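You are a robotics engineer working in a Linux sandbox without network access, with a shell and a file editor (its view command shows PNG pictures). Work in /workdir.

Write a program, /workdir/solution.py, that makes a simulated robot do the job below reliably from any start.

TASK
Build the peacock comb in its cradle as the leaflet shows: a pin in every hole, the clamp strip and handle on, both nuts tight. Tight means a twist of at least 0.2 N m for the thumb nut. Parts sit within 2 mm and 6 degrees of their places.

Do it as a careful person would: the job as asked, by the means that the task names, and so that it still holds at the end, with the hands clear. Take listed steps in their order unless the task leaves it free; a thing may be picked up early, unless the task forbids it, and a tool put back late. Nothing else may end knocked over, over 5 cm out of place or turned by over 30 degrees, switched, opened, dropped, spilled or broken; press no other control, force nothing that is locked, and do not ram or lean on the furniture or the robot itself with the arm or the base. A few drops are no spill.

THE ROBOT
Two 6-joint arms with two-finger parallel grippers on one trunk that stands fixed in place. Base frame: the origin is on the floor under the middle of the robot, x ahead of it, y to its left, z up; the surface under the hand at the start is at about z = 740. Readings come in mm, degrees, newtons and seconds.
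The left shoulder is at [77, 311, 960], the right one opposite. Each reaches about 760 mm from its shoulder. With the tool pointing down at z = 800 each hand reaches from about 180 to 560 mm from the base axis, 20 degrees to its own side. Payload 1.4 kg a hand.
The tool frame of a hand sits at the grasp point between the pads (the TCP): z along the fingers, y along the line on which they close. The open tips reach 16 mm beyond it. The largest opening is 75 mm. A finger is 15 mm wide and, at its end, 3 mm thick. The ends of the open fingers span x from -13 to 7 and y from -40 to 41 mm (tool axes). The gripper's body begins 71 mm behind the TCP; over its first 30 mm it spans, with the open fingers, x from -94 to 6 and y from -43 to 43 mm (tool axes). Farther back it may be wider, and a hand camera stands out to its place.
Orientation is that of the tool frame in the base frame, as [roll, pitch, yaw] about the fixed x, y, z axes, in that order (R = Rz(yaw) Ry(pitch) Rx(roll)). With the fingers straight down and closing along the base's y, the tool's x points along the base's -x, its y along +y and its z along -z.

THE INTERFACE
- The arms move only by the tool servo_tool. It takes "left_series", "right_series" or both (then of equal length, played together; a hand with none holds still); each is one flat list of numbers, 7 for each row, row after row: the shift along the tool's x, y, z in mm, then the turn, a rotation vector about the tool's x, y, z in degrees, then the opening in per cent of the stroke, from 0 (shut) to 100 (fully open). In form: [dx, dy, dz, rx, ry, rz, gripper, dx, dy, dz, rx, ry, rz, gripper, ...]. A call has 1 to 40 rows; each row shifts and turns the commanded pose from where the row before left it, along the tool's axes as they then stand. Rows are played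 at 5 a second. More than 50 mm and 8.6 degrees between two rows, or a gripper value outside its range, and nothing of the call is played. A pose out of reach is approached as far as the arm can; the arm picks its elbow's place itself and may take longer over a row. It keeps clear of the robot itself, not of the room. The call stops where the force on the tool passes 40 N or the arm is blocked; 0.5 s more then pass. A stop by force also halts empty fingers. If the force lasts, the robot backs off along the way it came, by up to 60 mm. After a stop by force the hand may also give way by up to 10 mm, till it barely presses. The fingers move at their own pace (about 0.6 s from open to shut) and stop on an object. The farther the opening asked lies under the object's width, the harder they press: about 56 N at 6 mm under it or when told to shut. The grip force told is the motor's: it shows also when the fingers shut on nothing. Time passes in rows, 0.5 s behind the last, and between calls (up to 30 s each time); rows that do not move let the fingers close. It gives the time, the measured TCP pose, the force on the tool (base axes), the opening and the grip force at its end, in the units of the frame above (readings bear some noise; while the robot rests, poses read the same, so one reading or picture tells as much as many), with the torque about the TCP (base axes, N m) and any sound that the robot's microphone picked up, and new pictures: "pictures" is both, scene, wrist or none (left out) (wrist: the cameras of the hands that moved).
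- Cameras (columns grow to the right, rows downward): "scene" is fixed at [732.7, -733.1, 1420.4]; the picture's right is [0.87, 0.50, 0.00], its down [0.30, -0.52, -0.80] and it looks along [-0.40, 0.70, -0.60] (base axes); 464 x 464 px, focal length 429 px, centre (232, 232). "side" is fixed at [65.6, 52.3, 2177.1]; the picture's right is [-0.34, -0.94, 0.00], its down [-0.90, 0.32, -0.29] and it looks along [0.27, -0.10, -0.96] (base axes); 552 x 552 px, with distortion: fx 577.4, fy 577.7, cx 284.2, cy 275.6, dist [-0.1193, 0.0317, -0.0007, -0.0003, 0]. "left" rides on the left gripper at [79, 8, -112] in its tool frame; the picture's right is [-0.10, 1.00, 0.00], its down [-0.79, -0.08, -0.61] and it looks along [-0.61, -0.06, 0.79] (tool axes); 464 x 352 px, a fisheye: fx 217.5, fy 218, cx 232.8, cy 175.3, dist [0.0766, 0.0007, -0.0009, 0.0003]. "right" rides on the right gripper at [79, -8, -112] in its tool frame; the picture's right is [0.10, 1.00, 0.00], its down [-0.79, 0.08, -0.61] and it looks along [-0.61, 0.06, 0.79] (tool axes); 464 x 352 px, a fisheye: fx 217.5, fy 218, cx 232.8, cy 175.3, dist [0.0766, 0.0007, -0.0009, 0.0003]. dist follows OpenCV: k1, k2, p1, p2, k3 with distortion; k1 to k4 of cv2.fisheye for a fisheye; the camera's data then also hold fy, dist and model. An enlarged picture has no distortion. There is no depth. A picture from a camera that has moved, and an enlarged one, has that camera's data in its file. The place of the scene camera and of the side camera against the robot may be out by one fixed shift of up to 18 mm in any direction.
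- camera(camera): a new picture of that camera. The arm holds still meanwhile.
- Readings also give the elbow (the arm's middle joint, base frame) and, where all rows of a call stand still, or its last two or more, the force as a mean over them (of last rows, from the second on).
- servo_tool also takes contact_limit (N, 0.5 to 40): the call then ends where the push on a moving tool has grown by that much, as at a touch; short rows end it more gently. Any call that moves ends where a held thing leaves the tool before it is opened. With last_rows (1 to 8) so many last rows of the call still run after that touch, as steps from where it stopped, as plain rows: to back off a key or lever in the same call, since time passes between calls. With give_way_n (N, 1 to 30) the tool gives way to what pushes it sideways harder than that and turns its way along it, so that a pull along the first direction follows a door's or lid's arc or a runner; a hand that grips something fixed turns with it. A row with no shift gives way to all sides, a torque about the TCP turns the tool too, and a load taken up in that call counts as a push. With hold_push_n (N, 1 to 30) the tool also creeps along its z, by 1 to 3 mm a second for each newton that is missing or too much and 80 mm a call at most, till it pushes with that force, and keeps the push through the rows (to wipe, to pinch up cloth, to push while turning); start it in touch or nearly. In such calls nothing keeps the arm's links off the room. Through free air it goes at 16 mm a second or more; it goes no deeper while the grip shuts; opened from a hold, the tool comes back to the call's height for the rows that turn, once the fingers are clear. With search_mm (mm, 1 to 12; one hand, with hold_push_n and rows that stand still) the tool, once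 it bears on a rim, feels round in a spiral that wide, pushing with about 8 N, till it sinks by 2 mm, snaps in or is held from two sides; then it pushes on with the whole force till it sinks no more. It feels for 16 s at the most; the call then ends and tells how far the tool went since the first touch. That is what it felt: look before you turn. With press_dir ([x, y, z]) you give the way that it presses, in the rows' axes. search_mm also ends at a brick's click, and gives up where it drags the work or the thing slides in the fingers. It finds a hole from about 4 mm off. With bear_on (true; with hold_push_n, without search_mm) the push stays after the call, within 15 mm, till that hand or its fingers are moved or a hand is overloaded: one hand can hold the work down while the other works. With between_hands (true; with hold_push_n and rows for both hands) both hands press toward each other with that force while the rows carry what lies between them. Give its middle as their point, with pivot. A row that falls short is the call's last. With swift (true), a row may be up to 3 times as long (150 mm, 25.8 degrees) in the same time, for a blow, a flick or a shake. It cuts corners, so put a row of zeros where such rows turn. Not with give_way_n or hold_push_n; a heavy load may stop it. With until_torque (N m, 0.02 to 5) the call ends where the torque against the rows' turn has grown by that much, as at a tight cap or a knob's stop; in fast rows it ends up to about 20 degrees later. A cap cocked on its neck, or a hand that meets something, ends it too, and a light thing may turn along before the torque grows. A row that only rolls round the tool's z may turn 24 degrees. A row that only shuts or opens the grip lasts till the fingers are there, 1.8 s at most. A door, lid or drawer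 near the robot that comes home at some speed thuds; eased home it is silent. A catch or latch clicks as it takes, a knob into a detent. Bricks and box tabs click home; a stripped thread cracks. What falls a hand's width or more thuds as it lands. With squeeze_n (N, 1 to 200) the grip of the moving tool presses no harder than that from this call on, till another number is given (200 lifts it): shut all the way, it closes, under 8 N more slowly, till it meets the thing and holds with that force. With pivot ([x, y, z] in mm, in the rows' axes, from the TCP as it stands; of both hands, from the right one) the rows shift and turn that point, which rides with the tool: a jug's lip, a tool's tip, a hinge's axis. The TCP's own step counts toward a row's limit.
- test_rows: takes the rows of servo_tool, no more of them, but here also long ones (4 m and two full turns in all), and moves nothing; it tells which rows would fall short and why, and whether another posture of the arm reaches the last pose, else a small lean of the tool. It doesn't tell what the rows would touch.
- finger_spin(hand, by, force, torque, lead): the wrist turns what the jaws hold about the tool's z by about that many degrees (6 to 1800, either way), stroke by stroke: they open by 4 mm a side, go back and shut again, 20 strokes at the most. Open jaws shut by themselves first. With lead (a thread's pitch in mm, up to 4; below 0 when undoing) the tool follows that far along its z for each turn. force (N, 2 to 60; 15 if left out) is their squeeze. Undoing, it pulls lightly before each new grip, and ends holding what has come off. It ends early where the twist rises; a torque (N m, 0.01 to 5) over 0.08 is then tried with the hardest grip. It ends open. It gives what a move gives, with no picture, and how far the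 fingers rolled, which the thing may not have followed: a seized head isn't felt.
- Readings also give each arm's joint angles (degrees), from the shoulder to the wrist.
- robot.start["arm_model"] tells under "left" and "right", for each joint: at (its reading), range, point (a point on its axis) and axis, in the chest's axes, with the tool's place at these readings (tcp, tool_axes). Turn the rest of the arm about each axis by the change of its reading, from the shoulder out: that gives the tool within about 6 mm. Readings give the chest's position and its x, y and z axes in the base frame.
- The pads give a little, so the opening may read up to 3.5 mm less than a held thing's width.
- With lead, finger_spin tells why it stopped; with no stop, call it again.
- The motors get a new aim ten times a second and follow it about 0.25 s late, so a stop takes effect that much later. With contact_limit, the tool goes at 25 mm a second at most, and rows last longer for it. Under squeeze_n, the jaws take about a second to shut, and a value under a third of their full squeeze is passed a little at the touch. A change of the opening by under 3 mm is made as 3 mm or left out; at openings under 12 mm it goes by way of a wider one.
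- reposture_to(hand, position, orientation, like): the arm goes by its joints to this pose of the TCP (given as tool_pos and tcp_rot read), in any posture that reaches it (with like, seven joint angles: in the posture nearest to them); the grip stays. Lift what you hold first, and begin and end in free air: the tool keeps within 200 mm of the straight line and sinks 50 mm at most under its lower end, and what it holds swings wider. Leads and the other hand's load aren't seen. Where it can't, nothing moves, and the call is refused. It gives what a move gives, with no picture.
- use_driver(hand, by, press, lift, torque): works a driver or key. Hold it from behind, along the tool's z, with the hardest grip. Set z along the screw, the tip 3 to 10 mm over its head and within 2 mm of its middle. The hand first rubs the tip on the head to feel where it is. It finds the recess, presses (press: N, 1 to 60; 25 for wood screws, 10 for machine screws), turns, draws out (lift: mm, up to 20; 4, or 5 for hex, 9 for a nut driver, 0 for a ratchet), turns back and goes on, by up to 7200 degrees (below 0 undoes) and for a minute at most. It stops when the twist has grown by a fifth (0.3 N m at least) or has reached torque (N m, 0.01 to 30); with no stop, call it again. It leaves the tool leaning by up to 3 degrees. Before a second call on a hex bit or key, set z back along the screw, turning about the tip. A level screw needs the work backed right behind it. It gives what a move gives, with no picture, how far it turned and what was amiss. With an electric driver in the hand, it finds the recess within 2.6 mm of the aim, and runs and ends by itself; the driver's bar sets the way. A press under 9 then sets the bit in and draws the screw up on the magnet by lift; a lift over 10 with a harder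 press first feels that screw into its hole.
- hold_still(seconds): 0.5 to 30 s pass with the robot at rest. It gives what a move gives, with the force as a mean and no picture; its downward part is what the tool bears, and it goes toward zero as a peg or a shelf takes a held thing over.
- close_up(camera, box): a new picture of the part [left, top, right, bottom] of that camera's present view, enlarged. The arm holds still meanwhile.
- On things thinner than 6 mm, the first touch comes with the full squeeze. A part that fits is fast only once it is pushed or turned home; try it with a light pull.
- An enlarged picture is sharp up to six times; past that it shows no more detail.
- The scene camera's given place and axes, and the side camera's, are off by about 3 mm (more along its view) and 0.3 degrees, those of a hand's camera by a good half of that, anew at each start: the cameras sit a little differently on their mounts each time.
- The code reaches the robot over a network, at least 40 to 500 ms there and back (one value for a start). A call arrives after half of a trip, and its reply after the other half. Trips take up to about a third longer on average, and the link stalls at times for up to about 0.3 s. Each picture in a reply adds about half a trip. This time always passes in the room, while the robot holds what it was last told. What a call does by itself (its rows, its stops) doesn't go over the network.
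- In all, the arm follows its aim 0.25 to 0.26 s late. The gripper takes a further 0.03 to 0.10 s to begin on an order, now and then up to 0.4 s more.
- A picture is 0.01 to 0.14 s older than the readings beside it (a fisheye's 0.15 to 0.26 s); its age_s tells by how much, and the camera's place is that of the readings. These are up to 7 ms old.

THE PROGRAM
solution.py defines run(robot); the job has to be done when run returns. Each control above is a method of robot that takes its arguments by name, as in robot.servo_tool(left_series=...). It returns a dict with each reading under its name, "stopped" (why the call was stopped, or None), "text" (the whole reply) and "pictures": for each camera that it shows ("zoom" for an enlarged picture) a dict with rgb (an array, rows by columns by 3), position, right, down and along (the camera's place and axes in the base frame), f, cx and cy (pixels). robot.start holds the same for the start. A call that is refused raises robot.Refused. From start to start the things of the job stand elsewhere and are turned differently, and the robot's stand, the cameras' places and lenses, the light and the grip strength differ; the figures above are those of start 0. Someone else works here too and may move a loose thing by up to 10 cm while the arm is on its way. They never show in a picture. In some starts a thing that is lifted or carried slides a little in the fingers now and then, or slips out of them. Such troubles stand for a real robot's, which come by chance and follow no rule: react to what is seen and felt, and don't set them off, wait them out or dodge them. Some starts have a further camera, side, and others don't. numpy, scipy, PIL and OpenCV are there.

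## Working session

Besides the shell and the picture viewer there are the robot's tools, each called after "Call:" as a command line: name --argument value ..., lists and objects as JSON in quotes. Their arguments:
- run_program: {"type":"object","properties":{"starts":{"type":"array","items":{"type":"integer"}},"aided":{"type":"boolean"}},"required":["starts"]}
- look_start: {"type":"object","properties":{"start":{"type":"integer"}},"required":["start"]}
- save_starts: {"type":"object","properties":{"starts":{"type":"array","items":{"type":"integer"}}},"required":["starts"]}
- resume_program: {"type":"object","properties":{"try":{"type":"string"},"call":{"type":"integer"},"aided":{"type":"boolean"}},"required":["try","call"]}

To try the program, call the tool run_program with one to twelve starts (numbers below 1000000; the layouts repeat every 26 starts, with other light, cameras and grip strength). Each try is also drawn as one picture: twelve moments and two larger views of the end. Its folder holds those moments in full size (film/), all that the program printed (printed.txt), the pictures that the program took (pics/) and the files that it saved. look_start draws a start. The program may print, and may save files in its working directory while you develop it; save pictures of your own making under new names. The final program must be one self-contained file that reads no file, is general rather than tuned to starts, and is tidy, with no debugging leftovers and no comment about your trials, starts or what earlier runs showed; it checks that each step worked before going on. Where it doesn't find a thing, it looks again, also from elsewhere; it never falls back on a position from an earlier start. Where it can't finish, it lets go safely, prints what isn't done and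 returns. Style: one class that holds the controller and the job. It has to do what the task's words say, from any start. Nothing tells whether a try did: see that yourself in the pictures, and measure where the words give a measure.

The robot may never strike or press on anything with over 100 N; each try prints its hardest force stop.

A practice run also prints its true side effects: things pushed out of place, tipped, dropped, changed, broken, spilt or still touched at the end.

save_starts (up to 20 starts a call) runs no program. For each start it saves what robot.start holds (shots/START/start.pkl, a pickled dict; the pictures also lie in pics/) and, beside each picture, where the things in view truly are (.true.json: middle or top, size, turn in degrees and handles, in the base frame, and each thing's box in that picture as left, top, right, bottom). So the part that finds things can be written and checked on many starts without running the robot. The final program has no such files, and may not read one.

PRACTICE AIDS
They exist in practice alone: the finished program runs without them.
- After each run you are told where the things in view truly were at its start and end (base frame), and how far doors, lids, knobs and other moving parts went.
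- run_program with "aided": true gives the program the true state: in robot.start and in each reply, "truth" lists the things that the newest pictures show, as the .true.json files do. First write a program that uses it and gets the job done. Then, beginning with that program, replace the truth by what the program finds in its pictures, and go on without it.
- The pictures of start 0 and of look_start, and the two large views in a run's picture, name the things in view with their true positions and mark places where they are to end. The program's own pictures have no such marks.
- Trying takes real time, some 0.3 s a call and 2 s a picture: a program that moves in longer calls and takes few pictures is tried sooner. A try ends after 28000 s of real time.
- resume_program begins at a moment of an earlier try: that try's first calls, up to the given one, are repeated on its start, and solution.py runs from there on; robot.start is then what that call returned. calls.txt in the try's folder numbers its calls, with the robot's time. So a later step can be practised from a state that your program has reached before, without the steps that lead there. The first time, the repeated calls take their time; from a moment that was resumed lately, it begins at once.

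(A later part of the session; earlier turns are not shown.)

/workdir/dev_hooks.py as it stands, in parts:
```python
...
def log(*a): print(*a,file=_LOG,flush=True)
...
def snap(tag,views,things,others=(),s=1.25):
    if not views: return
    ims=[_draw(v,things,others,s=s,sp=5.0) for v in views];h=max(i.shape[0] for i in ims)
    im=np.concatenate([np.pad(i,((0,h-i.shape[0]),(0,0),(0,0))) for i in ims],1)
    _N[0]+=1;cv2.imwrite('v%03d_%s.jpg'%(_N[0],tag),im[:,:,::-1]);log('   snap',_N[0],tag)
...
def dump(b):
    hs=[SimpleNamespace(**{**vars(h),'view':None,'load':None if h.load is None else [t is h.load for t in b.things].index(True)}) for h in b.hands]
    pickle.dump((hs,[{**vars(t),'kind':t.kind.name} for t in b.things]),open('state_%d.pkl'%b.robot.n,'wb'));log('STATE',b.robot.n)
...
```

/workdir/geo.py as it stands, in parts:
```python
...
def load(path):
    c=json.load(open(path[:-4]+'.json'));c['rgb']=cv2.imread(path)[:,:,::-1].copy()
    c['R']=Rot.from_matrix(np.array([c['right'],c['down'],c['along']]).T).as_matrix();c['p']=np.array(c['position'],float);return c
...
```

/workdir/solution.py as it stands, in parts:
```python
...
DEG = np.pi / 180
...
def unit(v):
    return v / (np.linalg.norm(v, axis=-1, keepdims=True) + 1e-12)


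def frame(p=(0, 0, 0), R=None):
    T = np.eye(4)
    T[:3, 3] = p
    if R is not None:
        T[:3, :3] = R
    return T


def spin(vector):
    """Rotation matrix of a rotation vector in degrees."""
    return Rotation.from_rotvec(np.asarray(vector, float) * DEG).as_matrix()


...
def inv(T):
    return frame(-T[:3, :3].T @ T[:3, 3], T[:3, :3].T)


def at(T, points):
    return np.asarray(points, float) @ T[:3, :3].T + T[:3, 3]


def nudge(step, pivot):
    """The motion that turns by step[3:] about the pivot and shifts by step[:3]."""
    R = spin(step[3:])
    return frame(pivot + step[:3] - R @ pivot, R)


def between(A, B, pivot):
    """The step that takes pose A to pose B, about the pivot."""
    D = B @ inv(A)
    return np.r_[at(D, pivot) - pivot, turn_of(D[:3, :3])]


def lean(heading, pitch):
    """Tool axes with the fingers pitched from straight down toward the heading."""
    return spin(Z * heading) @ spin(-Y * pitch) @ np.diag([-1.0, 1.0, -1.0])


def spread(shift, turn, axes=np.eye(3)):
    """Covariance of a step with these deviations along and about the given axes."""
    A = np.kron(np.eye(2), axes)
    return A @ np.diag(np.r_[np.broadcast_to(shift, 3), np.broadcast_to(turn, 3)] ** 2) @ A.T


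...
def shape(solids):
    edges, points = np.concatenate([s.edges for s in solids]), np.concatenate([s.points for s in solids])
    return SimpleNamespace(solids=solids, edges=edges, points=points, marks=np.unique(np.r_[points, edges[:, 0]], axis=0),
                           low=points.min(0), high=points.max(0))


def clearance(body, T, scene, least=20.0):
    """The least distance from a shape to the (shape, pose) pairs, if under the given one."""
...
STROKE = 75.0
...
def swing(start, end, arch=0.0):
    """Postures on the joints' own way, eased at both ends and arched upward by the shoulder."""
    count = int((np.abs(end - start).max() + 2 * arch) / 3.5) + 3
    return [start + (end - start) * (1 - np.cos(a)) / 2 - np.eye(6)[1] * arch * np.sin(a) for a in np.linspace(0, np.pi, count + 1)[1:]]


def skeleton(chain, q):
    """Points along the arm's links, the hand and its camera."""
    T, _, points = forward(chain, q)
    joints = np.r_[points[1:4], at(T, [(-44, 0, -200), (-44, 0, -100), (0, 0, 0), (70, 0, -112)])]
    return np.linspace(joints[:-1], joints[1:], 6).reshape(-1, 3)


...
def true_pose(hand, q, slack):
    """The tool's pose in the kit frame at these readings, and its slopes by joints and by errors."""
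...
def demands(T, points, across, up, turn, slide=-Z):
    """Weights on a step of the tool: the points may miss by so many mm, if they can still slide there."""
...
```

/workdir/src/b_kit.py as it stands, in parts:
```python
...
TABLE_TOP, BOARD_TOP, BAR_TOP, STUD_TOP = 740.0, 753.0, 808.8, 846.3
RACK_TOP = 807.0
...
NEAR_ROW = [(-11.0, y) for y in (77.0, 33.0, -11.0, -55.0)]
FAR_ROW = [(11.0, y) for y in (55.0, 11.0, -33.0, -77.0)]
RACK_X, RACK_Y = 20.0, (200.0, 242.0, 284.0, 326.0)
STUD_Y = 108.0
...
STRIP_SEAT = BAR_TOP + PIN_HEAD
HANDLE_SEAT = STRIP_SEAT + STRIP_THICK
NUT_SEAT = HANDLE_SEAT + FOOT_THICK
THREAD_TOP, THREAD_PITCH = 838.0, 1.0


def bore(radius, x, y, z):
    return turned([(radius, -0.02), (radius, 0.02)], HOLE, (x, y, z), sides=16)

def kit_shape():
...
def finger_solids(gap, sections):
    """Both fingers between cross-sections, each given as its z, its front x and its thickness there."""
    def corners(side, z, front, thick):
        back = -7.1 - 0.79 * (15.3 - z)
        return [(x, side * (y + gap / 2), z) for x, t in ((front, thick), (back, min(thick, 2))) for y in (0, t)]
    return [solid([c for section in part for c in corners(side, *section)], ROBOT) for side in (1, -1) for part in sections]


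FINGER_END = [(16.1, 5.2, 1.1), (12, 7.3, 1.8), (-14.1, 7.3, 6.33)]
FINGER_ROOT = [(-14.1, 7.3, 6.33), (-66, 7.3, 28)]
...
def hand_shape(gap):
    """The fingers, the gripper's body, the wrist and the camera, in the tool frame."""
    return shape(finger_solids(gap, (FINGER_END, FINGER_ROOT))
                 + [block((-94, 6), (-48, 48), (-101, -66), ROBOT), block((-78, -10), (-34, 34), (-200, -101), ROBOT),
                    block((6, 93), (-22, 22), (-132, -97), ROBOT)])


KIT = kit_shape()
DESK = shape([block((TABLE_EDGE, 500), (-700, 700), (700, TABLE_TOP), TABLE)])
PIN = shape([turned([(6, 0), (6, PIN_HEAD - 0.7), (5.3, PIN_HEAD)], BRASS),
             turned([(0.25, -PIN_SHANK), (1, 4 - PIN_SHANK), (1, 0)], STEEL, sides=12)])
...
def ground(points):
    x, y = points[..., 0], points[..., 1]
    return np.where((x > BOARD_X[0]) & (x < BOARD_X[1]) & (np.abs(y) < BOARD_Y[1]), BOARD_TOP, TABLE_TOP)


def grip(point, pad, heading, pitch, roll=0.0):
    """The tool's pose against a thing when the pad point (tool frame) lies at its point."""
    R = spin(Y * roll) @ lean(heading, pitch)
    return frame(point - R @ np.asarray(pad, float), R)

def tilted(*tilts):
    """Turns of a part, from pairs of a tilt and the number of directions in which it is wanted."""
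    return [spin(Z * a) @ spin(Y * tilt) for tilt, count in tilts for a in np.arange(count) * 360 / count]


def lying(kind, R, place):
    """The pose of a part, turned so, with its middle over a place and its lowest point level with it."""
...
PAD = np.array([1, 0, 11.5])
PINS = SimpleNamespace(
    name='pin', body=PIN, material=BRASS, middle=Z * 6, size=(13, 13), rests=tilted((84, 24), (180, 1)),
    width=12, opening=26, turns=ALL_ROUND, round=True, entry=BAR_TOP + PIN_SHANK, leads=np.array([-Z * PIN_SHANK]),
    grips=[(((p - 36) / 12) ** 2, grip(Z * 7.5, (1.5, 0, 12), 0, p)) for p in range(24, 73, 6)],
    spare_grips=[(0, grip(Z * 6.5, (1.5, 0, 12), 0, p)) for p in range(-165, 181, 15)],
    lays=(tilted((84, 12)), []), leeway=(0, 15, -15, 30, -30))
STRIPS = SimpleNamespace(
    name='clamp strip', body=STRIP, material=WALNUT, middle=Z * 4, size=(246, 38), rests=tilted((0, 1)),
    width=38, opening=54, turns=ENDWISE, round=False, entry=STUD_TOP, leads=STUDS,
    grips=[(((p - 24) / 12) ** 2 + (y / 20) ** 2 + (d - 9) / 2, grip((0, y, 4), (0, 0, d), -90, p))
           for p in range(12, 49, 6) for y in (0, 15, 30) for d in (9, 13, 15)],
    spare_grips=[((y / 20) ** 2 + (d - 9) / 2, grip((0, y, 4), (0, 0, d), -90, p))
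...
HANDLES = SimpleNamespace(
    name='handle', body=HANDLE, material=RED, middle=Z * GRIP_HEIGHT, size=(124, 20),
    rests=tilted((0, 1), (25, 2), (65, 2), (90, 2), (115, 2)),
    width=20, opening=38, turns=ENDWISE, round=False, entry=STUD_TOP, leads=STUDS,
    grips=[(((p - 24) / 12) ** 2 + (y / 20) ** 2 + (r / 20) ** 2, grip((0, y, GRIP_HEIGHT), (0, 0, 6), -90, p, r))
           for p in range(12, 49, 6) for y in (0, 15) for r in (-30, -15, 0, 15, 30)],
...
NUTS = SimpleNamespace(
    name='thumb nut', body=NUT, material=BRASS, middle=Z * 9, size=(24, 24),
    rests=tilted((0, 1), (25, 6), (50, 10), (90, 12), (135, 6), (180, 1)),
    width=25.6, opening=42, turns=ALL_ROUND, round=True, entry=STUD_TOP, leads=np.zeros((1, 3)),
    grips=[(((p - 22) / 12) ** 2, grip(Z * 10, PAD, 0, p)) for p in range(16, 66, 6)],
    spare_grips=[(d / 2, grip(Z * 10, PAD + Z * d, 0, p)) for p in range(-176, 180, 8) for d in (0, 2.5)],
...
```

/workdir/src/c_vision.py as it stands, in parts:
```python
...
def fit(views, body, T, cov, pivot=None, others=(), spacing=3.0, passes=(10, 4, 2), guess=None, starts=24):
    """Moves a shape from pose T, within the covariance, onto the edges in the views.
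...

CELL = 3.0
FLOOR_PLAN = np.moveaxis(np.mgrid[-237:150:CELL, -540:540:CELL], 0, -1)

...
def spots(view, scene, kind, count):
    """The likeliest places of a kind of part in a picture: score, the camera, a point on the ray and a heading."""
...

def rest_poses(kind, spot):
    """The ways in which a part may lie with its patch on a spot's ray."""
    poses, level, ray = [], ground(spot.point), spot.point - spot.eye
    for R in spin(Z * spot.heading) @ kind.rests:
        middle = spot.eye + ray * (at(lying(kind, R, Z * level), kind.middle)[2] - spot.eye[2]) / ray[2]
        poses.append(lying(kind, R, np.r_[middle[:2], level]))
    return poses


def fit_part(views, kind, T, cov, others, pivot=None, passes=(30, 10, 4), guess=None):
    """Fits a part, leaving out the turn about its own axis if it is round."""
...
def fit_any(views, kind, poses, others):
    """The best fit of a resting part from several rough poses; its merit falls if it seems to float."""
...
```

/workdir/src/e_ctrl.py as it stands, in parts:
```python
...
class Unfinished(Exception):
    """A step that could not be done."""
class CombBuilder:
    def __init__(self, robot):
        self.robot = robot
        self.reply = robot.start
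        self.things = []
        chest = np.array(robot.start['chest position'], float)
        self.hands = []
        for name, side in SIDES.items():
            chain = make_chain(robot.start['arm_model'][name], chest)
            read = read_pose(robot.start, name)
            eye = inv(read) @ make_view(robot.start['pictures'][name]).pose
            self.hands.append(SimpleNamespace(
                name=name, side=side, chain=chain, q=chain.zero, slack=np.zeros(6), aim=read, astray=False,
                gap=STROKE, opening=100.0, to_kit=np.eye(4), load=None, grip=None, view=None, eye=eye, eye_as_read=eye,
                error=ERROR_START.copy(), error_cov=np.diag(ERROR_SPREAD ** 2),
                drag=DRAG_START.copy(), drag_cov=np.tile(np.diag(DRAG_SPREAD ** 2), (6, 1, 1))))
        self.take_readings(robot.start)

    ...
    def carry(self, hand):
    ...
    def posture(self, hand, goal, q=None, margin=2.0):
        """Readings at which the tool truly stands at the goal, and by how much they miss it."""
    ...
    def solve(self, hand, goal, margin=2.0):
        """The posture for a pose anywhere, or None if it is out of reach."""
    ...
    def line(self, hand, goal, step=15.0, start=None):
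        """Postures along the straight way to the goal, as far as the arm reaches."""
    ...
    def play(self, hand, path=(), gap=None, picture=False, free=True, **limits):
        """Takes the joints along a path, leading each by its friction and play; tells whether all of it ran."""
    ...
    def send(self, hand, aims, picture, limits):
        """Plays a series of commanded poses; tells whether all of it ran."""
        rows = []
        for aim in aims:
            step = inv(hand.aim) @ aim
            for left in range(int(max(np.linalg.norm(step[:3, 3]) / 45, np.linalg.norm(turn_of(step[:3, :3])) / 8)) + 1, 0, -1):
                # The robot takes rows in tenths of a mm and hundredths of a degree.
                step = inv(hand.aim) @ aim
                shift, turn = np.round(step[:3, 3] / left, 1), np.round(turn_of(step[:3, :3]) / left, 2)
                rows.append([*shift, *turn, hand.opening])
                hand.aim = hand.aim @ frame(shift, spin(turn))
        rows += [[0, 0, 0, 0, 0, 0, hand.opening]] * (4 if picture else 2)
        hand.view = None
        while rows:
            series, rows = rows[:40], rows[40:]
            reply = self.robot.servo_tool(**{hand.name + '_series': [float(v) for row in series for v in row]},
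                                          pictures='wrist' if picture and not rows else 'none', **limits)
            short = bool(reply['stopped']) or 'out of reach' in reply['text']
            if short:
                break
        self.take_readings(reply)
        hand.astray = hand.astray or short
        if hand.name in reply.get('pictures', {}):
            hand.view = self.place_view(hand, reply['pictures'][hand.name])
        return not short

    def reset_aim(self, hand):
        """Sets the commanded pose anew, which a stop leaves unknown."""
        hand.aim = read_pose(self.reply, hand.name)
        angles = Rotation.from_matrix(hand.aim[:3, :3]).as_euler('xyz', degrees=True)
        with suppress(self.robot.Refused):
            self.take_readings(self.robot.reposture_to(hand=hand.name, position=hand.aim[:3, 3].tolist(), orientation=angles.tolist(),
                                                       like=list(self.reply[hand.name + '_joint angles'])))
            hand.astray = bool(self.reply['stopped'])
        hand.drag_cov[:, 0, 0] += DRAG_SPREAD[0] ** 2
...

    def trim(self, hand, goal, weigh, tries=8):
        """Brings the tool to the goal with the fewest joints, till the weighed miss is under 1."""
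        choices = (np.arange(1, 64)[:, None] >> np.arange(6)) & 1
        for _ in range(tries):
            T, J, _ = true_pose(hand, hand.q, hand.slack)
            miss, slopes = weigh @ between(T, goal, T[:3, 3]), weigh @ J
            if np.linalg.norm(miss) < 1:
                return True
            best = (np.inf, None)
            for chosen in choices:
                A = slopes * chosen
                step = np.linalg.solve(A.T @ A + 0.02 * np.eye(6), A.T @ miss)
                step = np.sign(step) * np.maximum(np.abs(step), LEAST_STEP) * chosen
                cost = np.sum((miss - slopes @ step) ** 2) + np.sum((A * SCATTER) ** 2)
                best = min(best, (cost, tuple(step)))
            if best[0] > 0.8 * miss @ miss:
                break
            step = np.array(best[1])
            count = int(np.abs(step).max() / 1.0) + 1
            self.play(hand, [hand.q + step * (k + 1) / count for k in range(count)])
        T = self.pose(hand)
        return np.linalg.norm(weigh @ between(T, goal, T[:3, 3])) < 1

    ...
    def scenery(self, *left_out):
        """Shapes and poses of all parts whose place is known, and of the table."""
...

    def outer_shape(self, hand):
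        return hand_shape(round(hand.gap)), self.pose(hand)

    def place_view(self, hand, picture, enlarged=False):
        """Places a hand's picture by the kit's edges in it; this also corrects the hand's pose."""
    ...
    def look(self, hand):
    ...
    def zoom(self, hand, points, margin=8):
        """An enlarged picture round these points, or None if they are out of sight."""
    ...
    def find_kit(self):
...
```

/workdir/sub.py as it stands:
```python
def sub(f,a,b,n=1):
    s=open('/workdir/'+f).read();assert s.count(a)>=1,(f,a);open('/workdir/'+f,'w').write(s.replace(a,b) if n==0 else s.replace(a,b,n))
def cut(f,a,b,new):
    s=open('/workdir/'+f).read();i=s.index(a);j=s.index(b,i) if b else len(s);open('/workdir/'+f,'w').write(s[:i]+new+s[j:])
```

View /workdir/tmp/a.png

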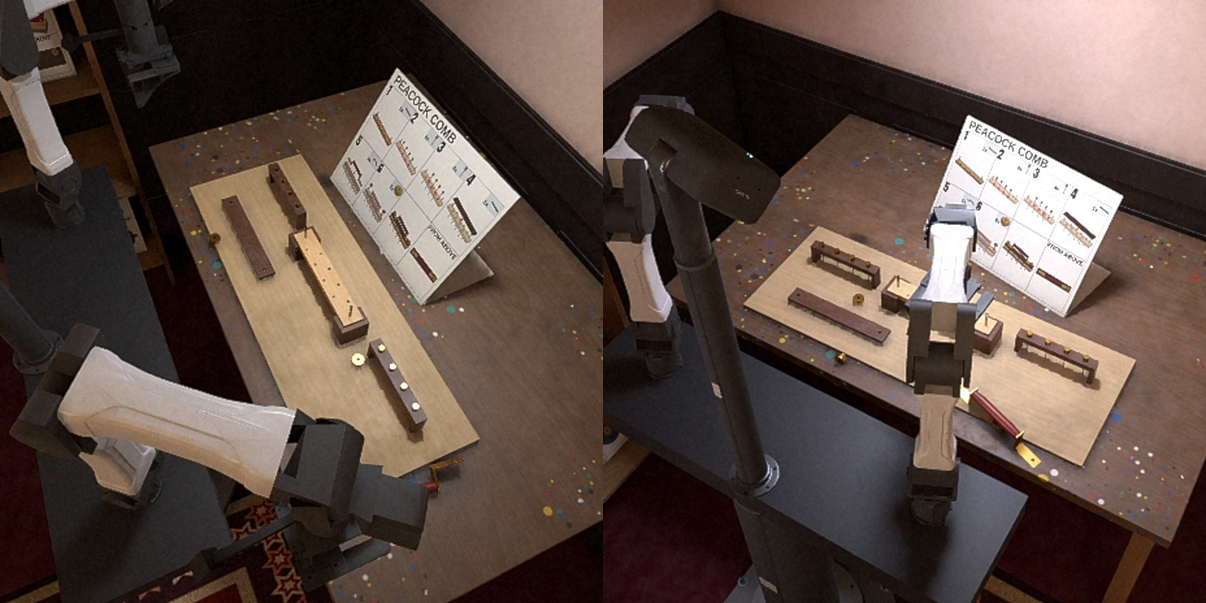

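```bash
cd /workdir; cat > src/f_job.py <<'E'

    # ------------------------------------------------------------ planning

    def room(self, hand, T, gap, *left_out):
        """How far the hand and its load stay from everything else at this pose."""
        scene = self.scene(hand.load, *left_out)
        least = clearance(hand_shape(round(gap)), T, scene)
        return clearance(hand.load.kind.body, T @ hand.grip, scene, least) if hand.load else least

    def apart(self, hand, q, other_q):
        """The distance between the two arms."""
        return cdist(skeleton(hand.chain, q), skeleton(self.other(hand).chain, other_q)).min()

    def strain(self, hand, T):
        """A cost that grows toward the ends of the arm's reach."""
        q = self.solve(hand, T, 4)
        if q is None:
            return np.inf
        spare = np.minimum(q - hand.chain.limits[:, 0], hand.chain.limits[:, 1] - q)
        return (max(0, 75 - q[2]) / 15) ** 2 + np.sum((np.maximum(0, 20 - spare) / 10) ** 2) + ((q[4] - 90) / 50) ** 2 + (q[5] / 90) ** 2

    def easiest(self, hand, thing, choices, hold, most):
        """Of some (cost, pose) pairs for a thing, the one where the hand holds it best, with the whole cost."""
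        corners, rated = hand_shape(thing.kind.opening).points, []
        for cost, P in choices:
            points = at(P @ hold, corners)
            if cost < most and (P @ hold)[2, 2] < -0.15 and (points[:, 2] > ground(points)).all():
                rated.append((cost + self.strain(hand, frame(Z * 25) @ P @ hold), P))
        best = (most, None)
        for cost, P in sorted(rated, key=lambda pair: pair[0]):
            if cost >= best[0]:
                break
            room = self.room(hand, P @ hold, thing.kind.opening, thing)
            cost += (max(0, 4 - room) / 3) ** 2
            if room > 0.5 and cost < best[0] and self.solve(hand, P @ hold) is not None:
                best = (cost, P)
        return best

    def plan(self, thing, pose, grips, goals, most=30.0):
        """The hand and the hold that take a thing from a pose to one of the (cost, pose) goals most easily."""
        best = SimpleNamespace(cost=most, hand=None)
        starts = [(0, pose @ frame(R=R)) for R in thing.kind.turns]
        for (cost, hold), hand in product(sorted(grips, key=lambda pair: pair[0]), self.hands):
            first, start = self.easiest(hand, thing, starts, hold, best.cost - cost)
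            if start is not None:
                last, goal = self.easiest(hand, thing, goals, hold, best.cost - cost - first)
                if goal is not None:
                    best = SimpleNamespace(cost=cost + first + last, hand=hand, hold=hold, start=start, goal=goal)
        return best if best.hand else None

    def plan_direct(self, thing, pose, goal):
        return self.plan(thing, pose, thing.kind.grips, [(0, goal @ frame(R=R)) for R in thing.kind.turns])

    def free_places(self, thing, goal, lays, onward=True):
        """Poses in which a thing may be let go over the board, each with a cost for the way on from there."""
        kind, places = thing.kind, []
        for y, lay in product(range(-270, 271, 90), lays):
            place = np.array([-105.0, y, BOARD_TOP])
            rest = lying(kind, lay, place)
            if clearance(kind.body, rest, [(COMB, np.eye(4))] + self.scenery(thing)[1:]) < 19:
                continue
            way = self.plan_direct(thing, rest, goal) if onward else SimpleNamespace(cost=(y / 200) ** 2)
            if way:
                places += [(way.cost + (tilt / 12) ** 2, lying(kind, lay @ R @ spin(Y * tilt), place + Z))
                           for R in kind.turns[::2 if kind.round else 1] for tilt in kind.leeway]
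        return places

    def plan_detour(self, thing, goal):
        """A way to lay a thing down anew, where it cannot go to its goal as it lies."""
        for lays, onward in zip(thing.kind.lays, (True, False)):
            way = self.plan(thing, thing.pose, thing.kind.spare_grips, self.free_places(thing, goal, lays, onward), 60.0)
            if way:
                return way
        raise Unfinished(f'the {thing.kind.name} lies where no hand can take it')

    def travel(self, hand, goal, gap=None, picture=False):
        """Takes the tool to a pose by the lowest way that keeps clear of everything."""
        last = self.solve(hand, goal)
        if last is None:
            raise Unfinished('a place is out of reach')
        ends = [(hand.q, self.pose(hand)), (last, goal)]
        best = (-np.inf, None)
        for k in range(12):
            level = min(T[2, 3] for _, T in ends) + 20 * k
            up, down = ([q] + (self.line(hand, frame(Z * (level - T[2, 3])) @ T, start=q) if level > T[2, 3] + 1 else []) for q, T in ends)
            over = swing(up[-1], down[-1], 3.0 * max(0, k - 5))
            room = min(self.room(hand, true_pose(hand, q, hand.slack)[0], max(hand.gap, gap or 0)) for q in over)
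            if room > best[0]:
                best = (room, up[1:] + over + down[-2::-1])
            if room > 12:
                break
        log('   travel room %.1f' % best[0])
        other = self.other(hand)
        if min(self.apart(hand, q, other.q) for q in best[1]) < min(130, self.apart(hand, hand.q, other.q) - 5):
            self.park(other)
        if not self.play(hand, best[1], gap, picture):
            raise Unfinished(f'the {hand.name} arm was stopped on its way')

    # ------------------------------------------------------------ getting ready

    def park(self, hand):
        self.travel(hand, hand.to_kit @ frame((290, 440 * hand.side, 1000), lean(10 * hand.side, 15)))

    def calibrate(self, hand):
        """Finds the hand against the kit, and its camera against its fingers."""
        for point, pitch in (((-130, 120 * hand.side, 940), 15), ((-150, 30 * hand.side, 880), 5)):
            self.travel(hand, frame(point, lean(self.heading(hand, point), pitch)), STROKE, True)
        if not self.look(hand).sure:
            raise Unfinished(f'the {hand.name} camera does not show the kit')
        views = [self.zoom(hand, at(self.pose(hand), [(7, y, 16), (-15, y, 0), (7, y, -10)])) for y in (hand.gap / 2, -hand.gap / 2)]
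        T = self.pose(hand)
        for view in views:
            view.pose, view.hidden, view.faith = T @ hand.eye, [], 75
        fingers = shape(finger_solids(hand.gap, (FINGER_END, FINGER_ROOT)))
        seen = fit(views, fingers, T, spread(2, 0.17), views[0].pose[:3, 3], self.scene(), 5, (36, 12, 4))
        log('fingers', between(np.eye(4), inv(T) @ seen.pose, np.zeros(3)), seen.found)
        hand.eye = inv(seen.pose) @ T @ hand.eye
        hand.error[30:36] += between(np.eye(4), inv(T) @ seen.pose, np.zeros(3))
        hand.view = None

    def stand_by(self, hand, point):
        """Puts a free hand where its camera sees the point from its own side, clear of the other arm."""
        for distance, heading in product((350, 400, 450), (45, 60, 75)):
            R = lean(-heading * hand.side, 38)
            T = frame(point - R @ (hand.eye[:3, 3] + distance * unit(np.array([-0.4, 0, 1]))), R)
            q = self.solve(hand, T)
            if q is not None and self.apart(hand, q, self.other(hand).q) > 145:
                if np.linalg.norm(self.pose(hand)[:3, 3] - T[:3, 3]) > 70:
                    self.travel(hand, T, STROKE, True)
                return

    # ------------------------------------------------------------ finding the parts

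    def close_views(self, hands, points):
        views = [view for view in (self.zoom(hand, points) for hand in hands) if view]
        for view in views:
            view.faith = 25
        return views

    def measure(self, hands, thing, cov, pivot=None):
        """Finds a thing anew near the place where it should be; tells whether it shows there."""
        kind, scene = thing.kind, self.scene(thing)
        views = self.close_views(hands, at(thing.pose, kind.body.marks))
        seen = fit_part(views, kind, thing.pose, cov, scene, pivot)
        if seen.found < WELL_SEEN:
            wide = cov + spread(3, 6 if kind.round else 3)
            other = fit_part(views, kind, thing.pose, wide, scene, pivot, (70, 30, 10, 4))
            log('   wide', other.pose[:3, 3], 'found %.2f for %.2f' % (other.found, seen.found))
            seen = other if other.found > 1.25 * seen.found else seen
        log('   measure', kind.name, seen.pose[:3, 3], seen.pose[:3, 2], 'moved', between(thing.pose, seen.pose, thing.pose[:3, 3]), 'found %.2f n %d' % (seen.found, seen.count), len(views))
        snap(kind.name, views, [(kind.body, seen.pose), (KIT, np.eye(4))], self.scenery(thing))
        if seen.found > BARELY_SEEN:
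            thing.pose = seen.pose
        return seen.found > BARELY_SEEN

    def confirm(self, hands, thing, cov):
        if not self.measure(hands, thing, cov):
            thing.last, thing.pose = thing.pose, None
            raise Unfinished(f'the {thing.kind.name} is not where it was')

    def examine(self, thing, poses):
        """Takes a thing as found if it shows in about one of these poses, which lie close together."""
        kind = thing.kind
        views = self.close_views(self.hands, np.concatenate([at(T, kind.body.points) for T in poses]))
        seen = fit_any(views, kind, poses, self.scene())
        log('   examine', kind.name, poses[0][:3, 3], '->', seen.pose[:3, 3], seen.pose[:3, 2], 'merit %.2f found %.2f n %d' % (seen.merit, seen.found, seen.count))
        snap(kind.name, views, [(kind.body, seen.pose)], self.scene())
        if seen.merit > WELL_SEEN and seen.count > 25:
            thing.pose = seen.pose
        return thing.pose is not None

    def survey(self, wanted, goal):
        """Finds all parts that lie loose, going from one lookout to the next till the wanted one is found."""
        for thing in self.things:
            if thing.loose and thing.pose is not None and thing.pose[2, 3] < RACK_TOP - 10:
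                thing.last, thing.pose = thing.pose, None
        for (x, y, z), heading, pitch in LOOKOUTS:
            for hand in self.hands:
                self.travel(hand, frame((x, y * hand.side, z), lean(heading * hand.side, pitch)), STROKE)
            views = [self.look(hand) for hand in self.hands]
            for thing in self.things:
                if thing.pose is None and thing.last is not None:
                    self.examine(thing, [thing.last])
            if wanted.pose is None and wanted.last is not None:
                self.examine(wanted, [goal])
            for thing in self.things:
                if thing.pose is None:
                    places = [spot for view in views for spot in spots(view, self.scene(), thing.kind, 6 if thing.kind.round else 2)]
                    any(self.examine(thing, rest_poses(thing.kind, spot)) for spot in distinct(places))
            if wanted.pose is not None:
                return
        raise Unfinished(f'the {wanted.kind.name} is nowhere to be seen')

    # ------------------------------------------------------------ taking and placing

    def watch_load(self, hand):
        """Measures, with both hands' cameras, how the load sits between the fingers."""
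        self.look(hand)
        T = self.pose(hand)
        if not self.measure([hand, self.other(hand)], hand.load, spread((1.5, 0.7, 1.5), (1.5, 3, 1.5), T[:3, :3]), at(T, PAD)):
            self.carry(hand)
            raise Unfinished(f'the {hand.load.kind.name} does not show in the fingers')
        hand.grip = inv(self.pose(hand)) @ hand.load.pose
        log('   grip', hand.grip[:3, 3], hand.grip[:3, 2])

    def hover(self, hand, entry, height):
        """The pose from which the shoulder alone sinks the tool by this height to the entry pose."""
        q = self.posture(hand, entry)[0]
        J = true_pose(hand, q, hand.slack)[1]
        q = q + np.eye(6)[1] * height / J[2, 1]
        return true_pose(hand, q, hand.slack)[0], J[:, 1]

    def sink(self, hand, depth):
        J = true_pose(hand, hand.q, hand.slack)[1]
        count = int(depth / 3) + 1
        self.play(hand, [hand.q - np.eye(6)[1] * depth / J[2, 1] * (k + 1) / count for k in range(count)], picture=True, free=False)

    def rise(self, hand, height, picture=False):
        self.play(hand, self.line(hand, frame(Z * height) @ self.pose(hand), 8), picture=picture, free=False)

    def close_on(self, hand, G, width):
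        """Brings the open jaws exactly to a pose and shuts them; tells whether they hold something of this width."""
        weigh = demands(G, at(G, PAD), 1.2, 1.2, 2)
        for _ in range(3):
            if self.trim(hand, G, weigh) < 2:
                self.play(hand, gap=0)
                return -4 < hand.gap - width < 2.5
            self.play(hand, self.line(hand, frame(way_out(G) * 8) @ G))
            self.play(hand, self.line(hand, G, 4))
        return False

    def take(self, thing, way):
        hand, kind = way.hand, thing.kind
        thing.pose = way.start
        out = way_out(thing.pose @ way.hold)
        racked = thing.pose[2, 3] > RACK_TOP - 10
        self.travel(hand, frame(out * 40) @ thing.pose @ way.hold, kind.opening, True)
        self.confirm([hand], thing, spread((1.5, 1.5, 0.3), (0.3, 0.3, 2)) if racked else spread((2, 2, 0.7), 1.5))
        self.play(hand, self.line(hand, frame(out * 16) @ thing.pose @ way.hold), picture=True)
        self.confirm([hand], thing, spread((0.7, 0.7, 0.3), (0.3, 0.3, 0.5)))
        G = thing.pose @ way.hold
        self.play(hand, self.line(hand, frame(out) @ G, 5))
        thing.last = thing.pose
        if not self.close_on(hand, G, kind.width):
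            thing.pose = None
            self.back_off(hand, kind.opening)
            raise Unfinished(f'the fingers missed the {kind.name}')
        self.look(hand)
        hand.load, hand.grip = thing, inv(self.pose(hand)) @ thing.pose
        log('   grip', hand.grip[:3, 3], hand.grip[:3, 2])
        self.rise(hand, kind.entry + 14 - thing.pose[2, 3] if racked else 25)

    def line_up(self, hand, entry):
        """Brings the load just over its entry pose, so that sinking takes it there."""
        for _ in range(6):
            G, slide = self.hover(hand, entry @ inv(hand.grip), 6)
            leads = at(G @ hand.grip, hand.load.kind.leads)
            weigh = demands(G, leads, 0.8, 2.5, 2.5, slide[:3] + np.cross(slide[3:] * DEG, leads.mean(0) - G[:3, 3]))
            miss = np.linalg.norm(weigh @ between(self.pose(hand), G, G[:3, 3]))
            log('   miss', miss)
            if miss < 1.4:
                return
            before = hand.q
            self.trim(hand, G, weigh)
            if hand.q is before:
                return
            self.watch_load(hand)

    def astray(self, thing, goal):
        """How far a thing's leading points lie beside and above those of its goal, and its tilt against it."""
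        goal = max((goal @ frame(R=R) for R in thing.kind.turns), key=lambda T: T[:3, 0] @ thing.pose[:3, 0])
        off = at(thing.pose, thing.kind.leads) - at(goal, thing.kind.leads)
        return np.linalg.norm(off[:, :2], axis=1).max(), off[:, 2].max(), np.arccos(min(1, thing.pose[2, 2])) / DEG

    def sits(self, thing, goal):
        beside, above, tilt = self.astray(thing, goal)
        log('   sits', beside, above, tilt)
        return beside < 3 and abs(above) < 2 and tilt < 5

    def insert(self, hand, goal):
        """Starts the load into its hole or onto its studs, and lowers it home."""
        thing = hand.load
        entry = frame(Z * (thing.kind.entry - goal[2, 3])) @ goal
        self.travel(hand, frame(Z * 15) @ entry @ inv(hand.grip), picture=True)
        self.stand_by(self.other(hand), np.r_[goal[:2, 3], 835])
        for _ in range(4):
            self.watch_load(hand)
            self.line_up(hand, entry)
            self.sink(hand, thing.pose[2, 3] - entry[2, 3] + min(8, entry[2, 3] - goal[2, 3] - 1))
            self.watch_load(hand)
            beside, above, _ = self.astray(thing, entry)
            log('   entered', beside, above)
            if beside < 2.5 and above < -2.5:
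                self.play(hand, self.line(hand, goal @ inv(hand.grip), 4), picture=True, free=False)
                self.watch_load(hand)
                if self.astray(thing, goal)[1] < 4:
                    return
            self.rise(hand, entry[2, 3] + 14 - at(thing.pose, thing.kind.leads * (1, 1, 0))[:, 2].min(), True)
        raise Unfinished(f'the {thing.kind.name} does not go in')

    def back_off(self, hand, gap):
        self.play(hand, gap=gap)
        T = self.pose(hand)
        self.play(hand, self.line(hand, frame(way_out(T) * 40) @ T), picture=True)

    def let_go(self, hand):
        thing, hand.load = hand.load, None
        self.back_off(hand, thing.kind.opening)

    def lay_down(self, hand, place):
        """Lets the load go just over the board; it is then to be found anew."""
        thing = hand.load
        self.travel(hand, frame(Z * 20) @ place @ inv(hand.grip), picture=True)
        with suppress(Unfinished):
            self.watch_load(hand)
        G = place @ inv(hand.grip)
        self.play(hand, self.line(hand, frame(Z * 3) @ G, 5))
        self.sink(hand, max(1, at(thing.pose, thing.kind.body.points)[:, 2].min() - BOARD_TOP))
        self.let_go(hand)
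        thing.last, thing.pose = None, None

    def recover(self, goal):
        """Frees both hands after a mishap."""
        for hand in self.hands:
            if hand.load:
                thing = hand.load
                self.rise(hand, np.clip(thing.kind.entry + 14 - thing.pose[2, 3], 5, 70))
                places = self.free_places(thing, goal, [lay for lays in thing.kind.lays for lay in lays], False)
                place = self.easiest(hand, thing, places, inv(hand.grip), 60.0)[1]
                if place is None:
                    self.let_go(hand)
                    thing.pose = None
                else:
                    self.lay_down(hand, place)
            elif hand.gap < 1:
                self.back_off(hand, PINS.opening)

    def mount(self, thing, goal):
        """Puts a part in its place, with fresh tries after a mishap."""
        reason = f'the {thing.kind.name} does not stay in its place'
        for _ in range(8):
            if thing.pose is None:
                self.survey(thing, goal)
            if self.sits(thing, goal):
                thing.loose = False
                return
            direct = self.plan_direct(thing, thing.pose, goal)
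            way = direct or self.plan_detour(thing, goal)
            log('PLAN', thing.kind.name, 'direct' if direct else 'DETOUR', way.hand.name, way.cost, (way.start @ way.hold)[:3, 2], (way.goal @ way.hold)[:3, 2], way.goal[:3, 3])
            try:
                self.take(thing, way)
                if direct:
                    self.insert(way.hand, way.goal)
                    self.let_go(way.hand)
                    self.confirm(self.hands, thing, spread((1, 1, 2), 1))
                else:
                    self.lay_down(way.hand, way.goal)
            except Unfinished as mishap:
                reason = mishap
                log('MISHAP', mishap)
                self.recover(goal)
        raise Unfinished(reason)

    # ------------------------------------------------------------ turning the nuts

    def sweep(self, hand, nut):
        """The widest run of holds round a nut, 5 degrees apart, in the order of tightening."""
        place = frame(nut.pose[:3, 3])
        middle, best = self.heading(hand, nut.pose[:3, 3]), (-20.0, None)
        for pitch in range(16, 47, 6):
            holds = [grip(Z * 9, PAD, middle + a, pitch) for a in range(100, -101, -5)]
            costs = np.array([self.strain(hand, place @ hold) + 100 * (self.room(hand, place @ hold, NUT_CLEAR, nut) < 1.5) for hold in holds])
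            for count in range(27, 10, -4):
                for k in range(len(holds) - count + 1):
                    score = count / 4 - costs[k:k + count].max() - ((pitch - 20) / 12) ** 2
                    if score > best[0]:
                        best = (score, holds[k:k + count])
        if best[1] is None:
            raise Unfinished('no hand can turn the thumb nut')
        log('SWEEP', hand.name, best[0], len(best[1]), best[1][0][:3, 2])
        return best[1]

    def through(self, hand, poses):
        path = [hand.q]
        for T in poses:
            path.append(self.posture(hand, T, path[-1])[0])
        return path[1:]

    def stroke(self, hand, nut, holds, pace, most, twist):
        """Turns a nut by one grip, a few holds at a time; tells whether it has taken the twist."""
        if not self.close_on(hand, frame(nut.pose[:3, 3]) @ holds[0], NUTS.width):
            self.back_off(hand, NUT_CLEAR)
            raise Unfinished('the fingers do not get hold of the thumb nut')
        start = self.pose(hand)
        axis, count = at(start, PAD), min(len(holds) - 1, int(most / 5) + 1)
        poses = [nudge(np.array([0, 0, -0.03, 0, 0, -5]) * k, axis) @ start for k in range(1, count + 1)]
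        twists = []
        for k in range(0, count, pace):
            ran = self.play(hand, self.through(hand, poses[k:k + pace]), free=False)
            moment = self.reply[hand.name + '_moment'][2]
            twists.append(moment - np.median(nut.idle or [moment]))
            if nut.pose[2, 3] > NUT_SEAT + 1.2 or not nut.idle:
                nut.idle.append(moment)
            if not ran or twists[-1] > twist or sum(t > twist / 2 for t in twists) > 3:
                break
        by = -between(start, self.pose(hand), axis)[5]
        log('STROKE', by, np.array(twists), 'z', nut.pose[2, 3])
        self.play(hand, gap=NUT_CLEAR)
        nut.pose = frame(-Z * by / 360 * THREAD_PITCH) @ nut.pose
        place = frame(nut.pose[:3, 3])
        self.play(hand, self.through(hand, [place @ hold for hold in holds[max(0, round(by / 5) - 1)::-1]]), picture=True)
        return max(twists) > 0.8 * twist

    def screw(self, hand, nut, height, twist):
        """Turns a nut down to a height, or till it takes a twist above that of running free."""
        holds = self.sweep(hand, nut)
        G = frame(nut.pose[:3, 3]) @ holds[0]
        self.travel(hand, frame(Z * 25) @ G, NUT_CLEAR, True)
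        self.play(hand, self.line(hand, G, 5), picture=True)
        for _ in range(60):
            reckoned = nut.pose[2, 3]
            self.confirm([hand], nut, spread((0.5, 0.5, 0.4), 0.5))
            nut.pose = frame(np.r_[nut.pose[:2, 3], (reckoned + nut.pose[2, 3]) / 2])
            left = (nut.pose[2, 3] - height) / THREAD_PITCH * 360
            if left < 20 or self.stroke(hand, nut, holds, 9 if nut.pose[2, 3] > NUT_SEAT + 1.2 else 2, left, twist):
                self.back_off(hand, NUT_CLEAR)
                return left >= 20
        self.back_off(hand, NUT_CLEAR)
        raise Unfinished('a thumb nut does not run down its stud')

    def tighten(self, hand, nut, twist):
        if not self.screw(hand, nut, NUT_SEAT - 2, twist):
            raise Unfinished('a thumb nut does not get tight')

    # ------------------------------------------------------------ the job

    def nearest(self, kind, goal):
        loose = [t for t in self.things if t.kind is kind and t.loose]
        return min(loose, key=lambda t: np.inf if t.pose is None else np.linalg.norm(t.pose[:3, 3] - goal[:3, 3]))

    def get_ready(self):
        self.find_kit()
        for hand in self.hands:
            self.park(hand)
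        for hand in self.hands:
            self.calibrate(hand)
            self.stand_by(hand, Z * HANDLE_SEAT)

    def put_pins(self):
        for hole in NEAR_ROW + FAR_ROW:
            goal = frame((*hole, BAR_TOP))
            self.mount(self.nearest(PINS, goal), goal)

    def put_strip(self):
        self.mount(self.nearest(STRIPS, np.eye(4)), frame(Z * STRIP_SEAT))

    def put_handle(self):
        self.mount(self.nearest(HANDLES, np.eye(4)), frame(Z * HANDLE_SEAT))

    def put_nuts(self):
        """The strip rocks on the outer pins, so the first nut waits just over its seat till the second bears."""
        for hand, height in zip(self.hands, (NUT_SEAT + 0.6, NUT_SEAT - 2)):
            goal = frame((0, STUD_Y * hand.side, THREAD_TOP))
            hand.nut = self.nearest(NUTS, goal)
            self.mount(hand.nut, goal)
            self.screw(hand, hand.nut, height, SNUG)

    def tighten_nuts(self):
        for hand in (*self.hands, self.hands[0]):
            self.tighten(hand, hand.nut, TIGHT)

    def build(self):
        steps = [('finding the kit', self.get_ready), ('the pins', self.put_pins), ('the clamp strip', self.put_strip),
                 ('the handle', self.put_handle), ('the thumb nuts', self.put_nuts), ('tightening the nuts', self.tighten_nuts)]
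        try:
            while steps:
                steps[0][1]()
                steps.pop(0)
                dump(self)
            print('The comb is built and both nuts are tight.')
        except (Unfinished, self.robot.Refused) as reason:
            print(f'Not done: {", ".join(name for name, _ in steps)} ({reason}).')
        with suppress(Unfinished, self.robot.Refused):
            self.recover(np.eye(4))
        for hand in self.hands:
            with suppress(Unfinished, self.robot.Refused):
                self.park(hand)


def run(robot):
    CombBuilder(robot).build()
E
python3 - <<'E'
import sys;sys.path.insert(0,'/workdir')
from sub import *
sub('src/b_kit.py','FAR_ROW = [(11.0, y) for y in (55.0, 11.0, -33.0, -77.0)]','FAR_ROW = [(11.0, y) for y in (-77.0, -33.0, 11.0, 55.0)]')
sub('src/b_kit.py','''THREAD_TOP, THREAD_PITCH = 838.0, 1.0
''','''THREAD_TOP, THREAD_PITCH = 838.0, 1.0
NUT_CLEAR = 38.0
SNUG, TIGHT = 0.12, 0.28
LOOKOUTS = [((-190, 190, 1000), -8, 16), ((-70, 300, 1000), -20, 22), ((-200, 90, 930), 10, 10), ((-150, 400, 950), -30, 16)]
''')
sub('src/b_kit.py','''KIT = kit_shape()
''','''KIT = kit_shape()
COMB = shape(KIT.solids[1:])
''')
sub('src/b_kit.py','''def tilted(''','''def way_out(T):
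    """The way up between the jaws of a tool at this pose."""
    return unit(Z - T[2, 1] * T[:3, 1])


def tilted(''')
sub('src/c_vision.py','''def rest_poses(''','''def distinct(places):
    """The likely spots from the best down, each place once."""
    kept = []
    for spot in sorted(places, key=lambda spot: -spot.score):
        if spot.score > 0.3 and all(np.linalg.norm(spot.point - other.point) > 14 for other in kept):
            kept.append(spot)
    return kept[:7]


def rest_poses(''')
sub('src/c_vision.py','''CELL = 3.0
''','''# Shares of a shape's edges that count as a sighting where it is expected, and anywhere.
BARELY_SEEN, WELL_SEEN = 0.16, 0.25
CELL = 3.0
''')
sub('src/e_ctrl.py','''        self.things = []
''','''        racked = [(PINS, frame((RACK_X, y * side, RACK_TOP))) for side in (1, -1) for y in RACK_Y]
        self.things = [SimpleNamespace(kind=kind, pose=pose, last=None, loose=True, idle=[])
                       for kind, pose in [(STRIPS, None), (HANDLES, None), (NUTS, None), (NUTS, None), *racked]]
''')
sub('src/e_ctrl.py','''            hand.view = self.place_view(hand, reply['pictures'][hand.name])
        return not short
''','''            hand.view = self.place_view(hand, reply['pictures'][hand.name])
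        self.check_loads()
        return not short

    def check_loads(self):
        for hand in self.hands:
            if hand.load and hand.gap < 1:
                thing, hand.load = hand.load, None
                thing.pose = None
                raise Unfinished(f'the {thing.kind.name} slipped out of the fingers')
''')
cut('src/e_ctrl.py','''    def trim(''','''            best = (np.inf, None)''','''    def trim(self, hand, goal, weigh, tries=8):
        """Brings the tool to the goal with the fewest joints, till the weighed miss is under 1; gives that miss."""
        choices = (np.arange(1, 64)[:, None] >> np.arange(6)) & 1
        for _ in range(tries):
            T, J, _ = true_pose(hand, hand.q, hand.slack)
            miss, slopes = weigh @ between(T, goal, T[:3, 3]), weigh @ J
            if np.linalg.norm(miss) < 1:
                break
''')
sub('src/e_ctrl.py','''        return np.linalg.norm(weigh @ between(T, goal, T[:3, 3])) < 1''','''        return np.linalg.norm(weigh @ between(T, goal, T[:3, 3]))''')
sub('src/e_ctrl.py','''    def outer_shape(''','''    def scene(self, *left_out):
        return [(KIT, np.eye(4))] + self.scenery(*left_out)

    def outer_shape(''')
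sub('src/f_job.py','self.astray(','self.offset(',0)
sub('src/f_job.py','def astray(','def offset(')
sub('src/e_ctrl.py','load=None, grip=None,','load=None, grip=None, nut=None,')
E
cat > mk.sh <<'E'
#!/bin/bash
# mk.sh [experiment file]: builds solution.py with dev hooks; mk.sh final: without
cd /workdir
if [ "$1" = final ]; then cat src/*.py | grep -vE '^\s*(log|snap|dump)\(' > solution.py; else cat src/*.py $1 dev_hooks.py > solution.py; fi
python3 -m py_compile solution.py && wc -l solution.py
E
./mk.sh
```

```text
1520 solution.py
```

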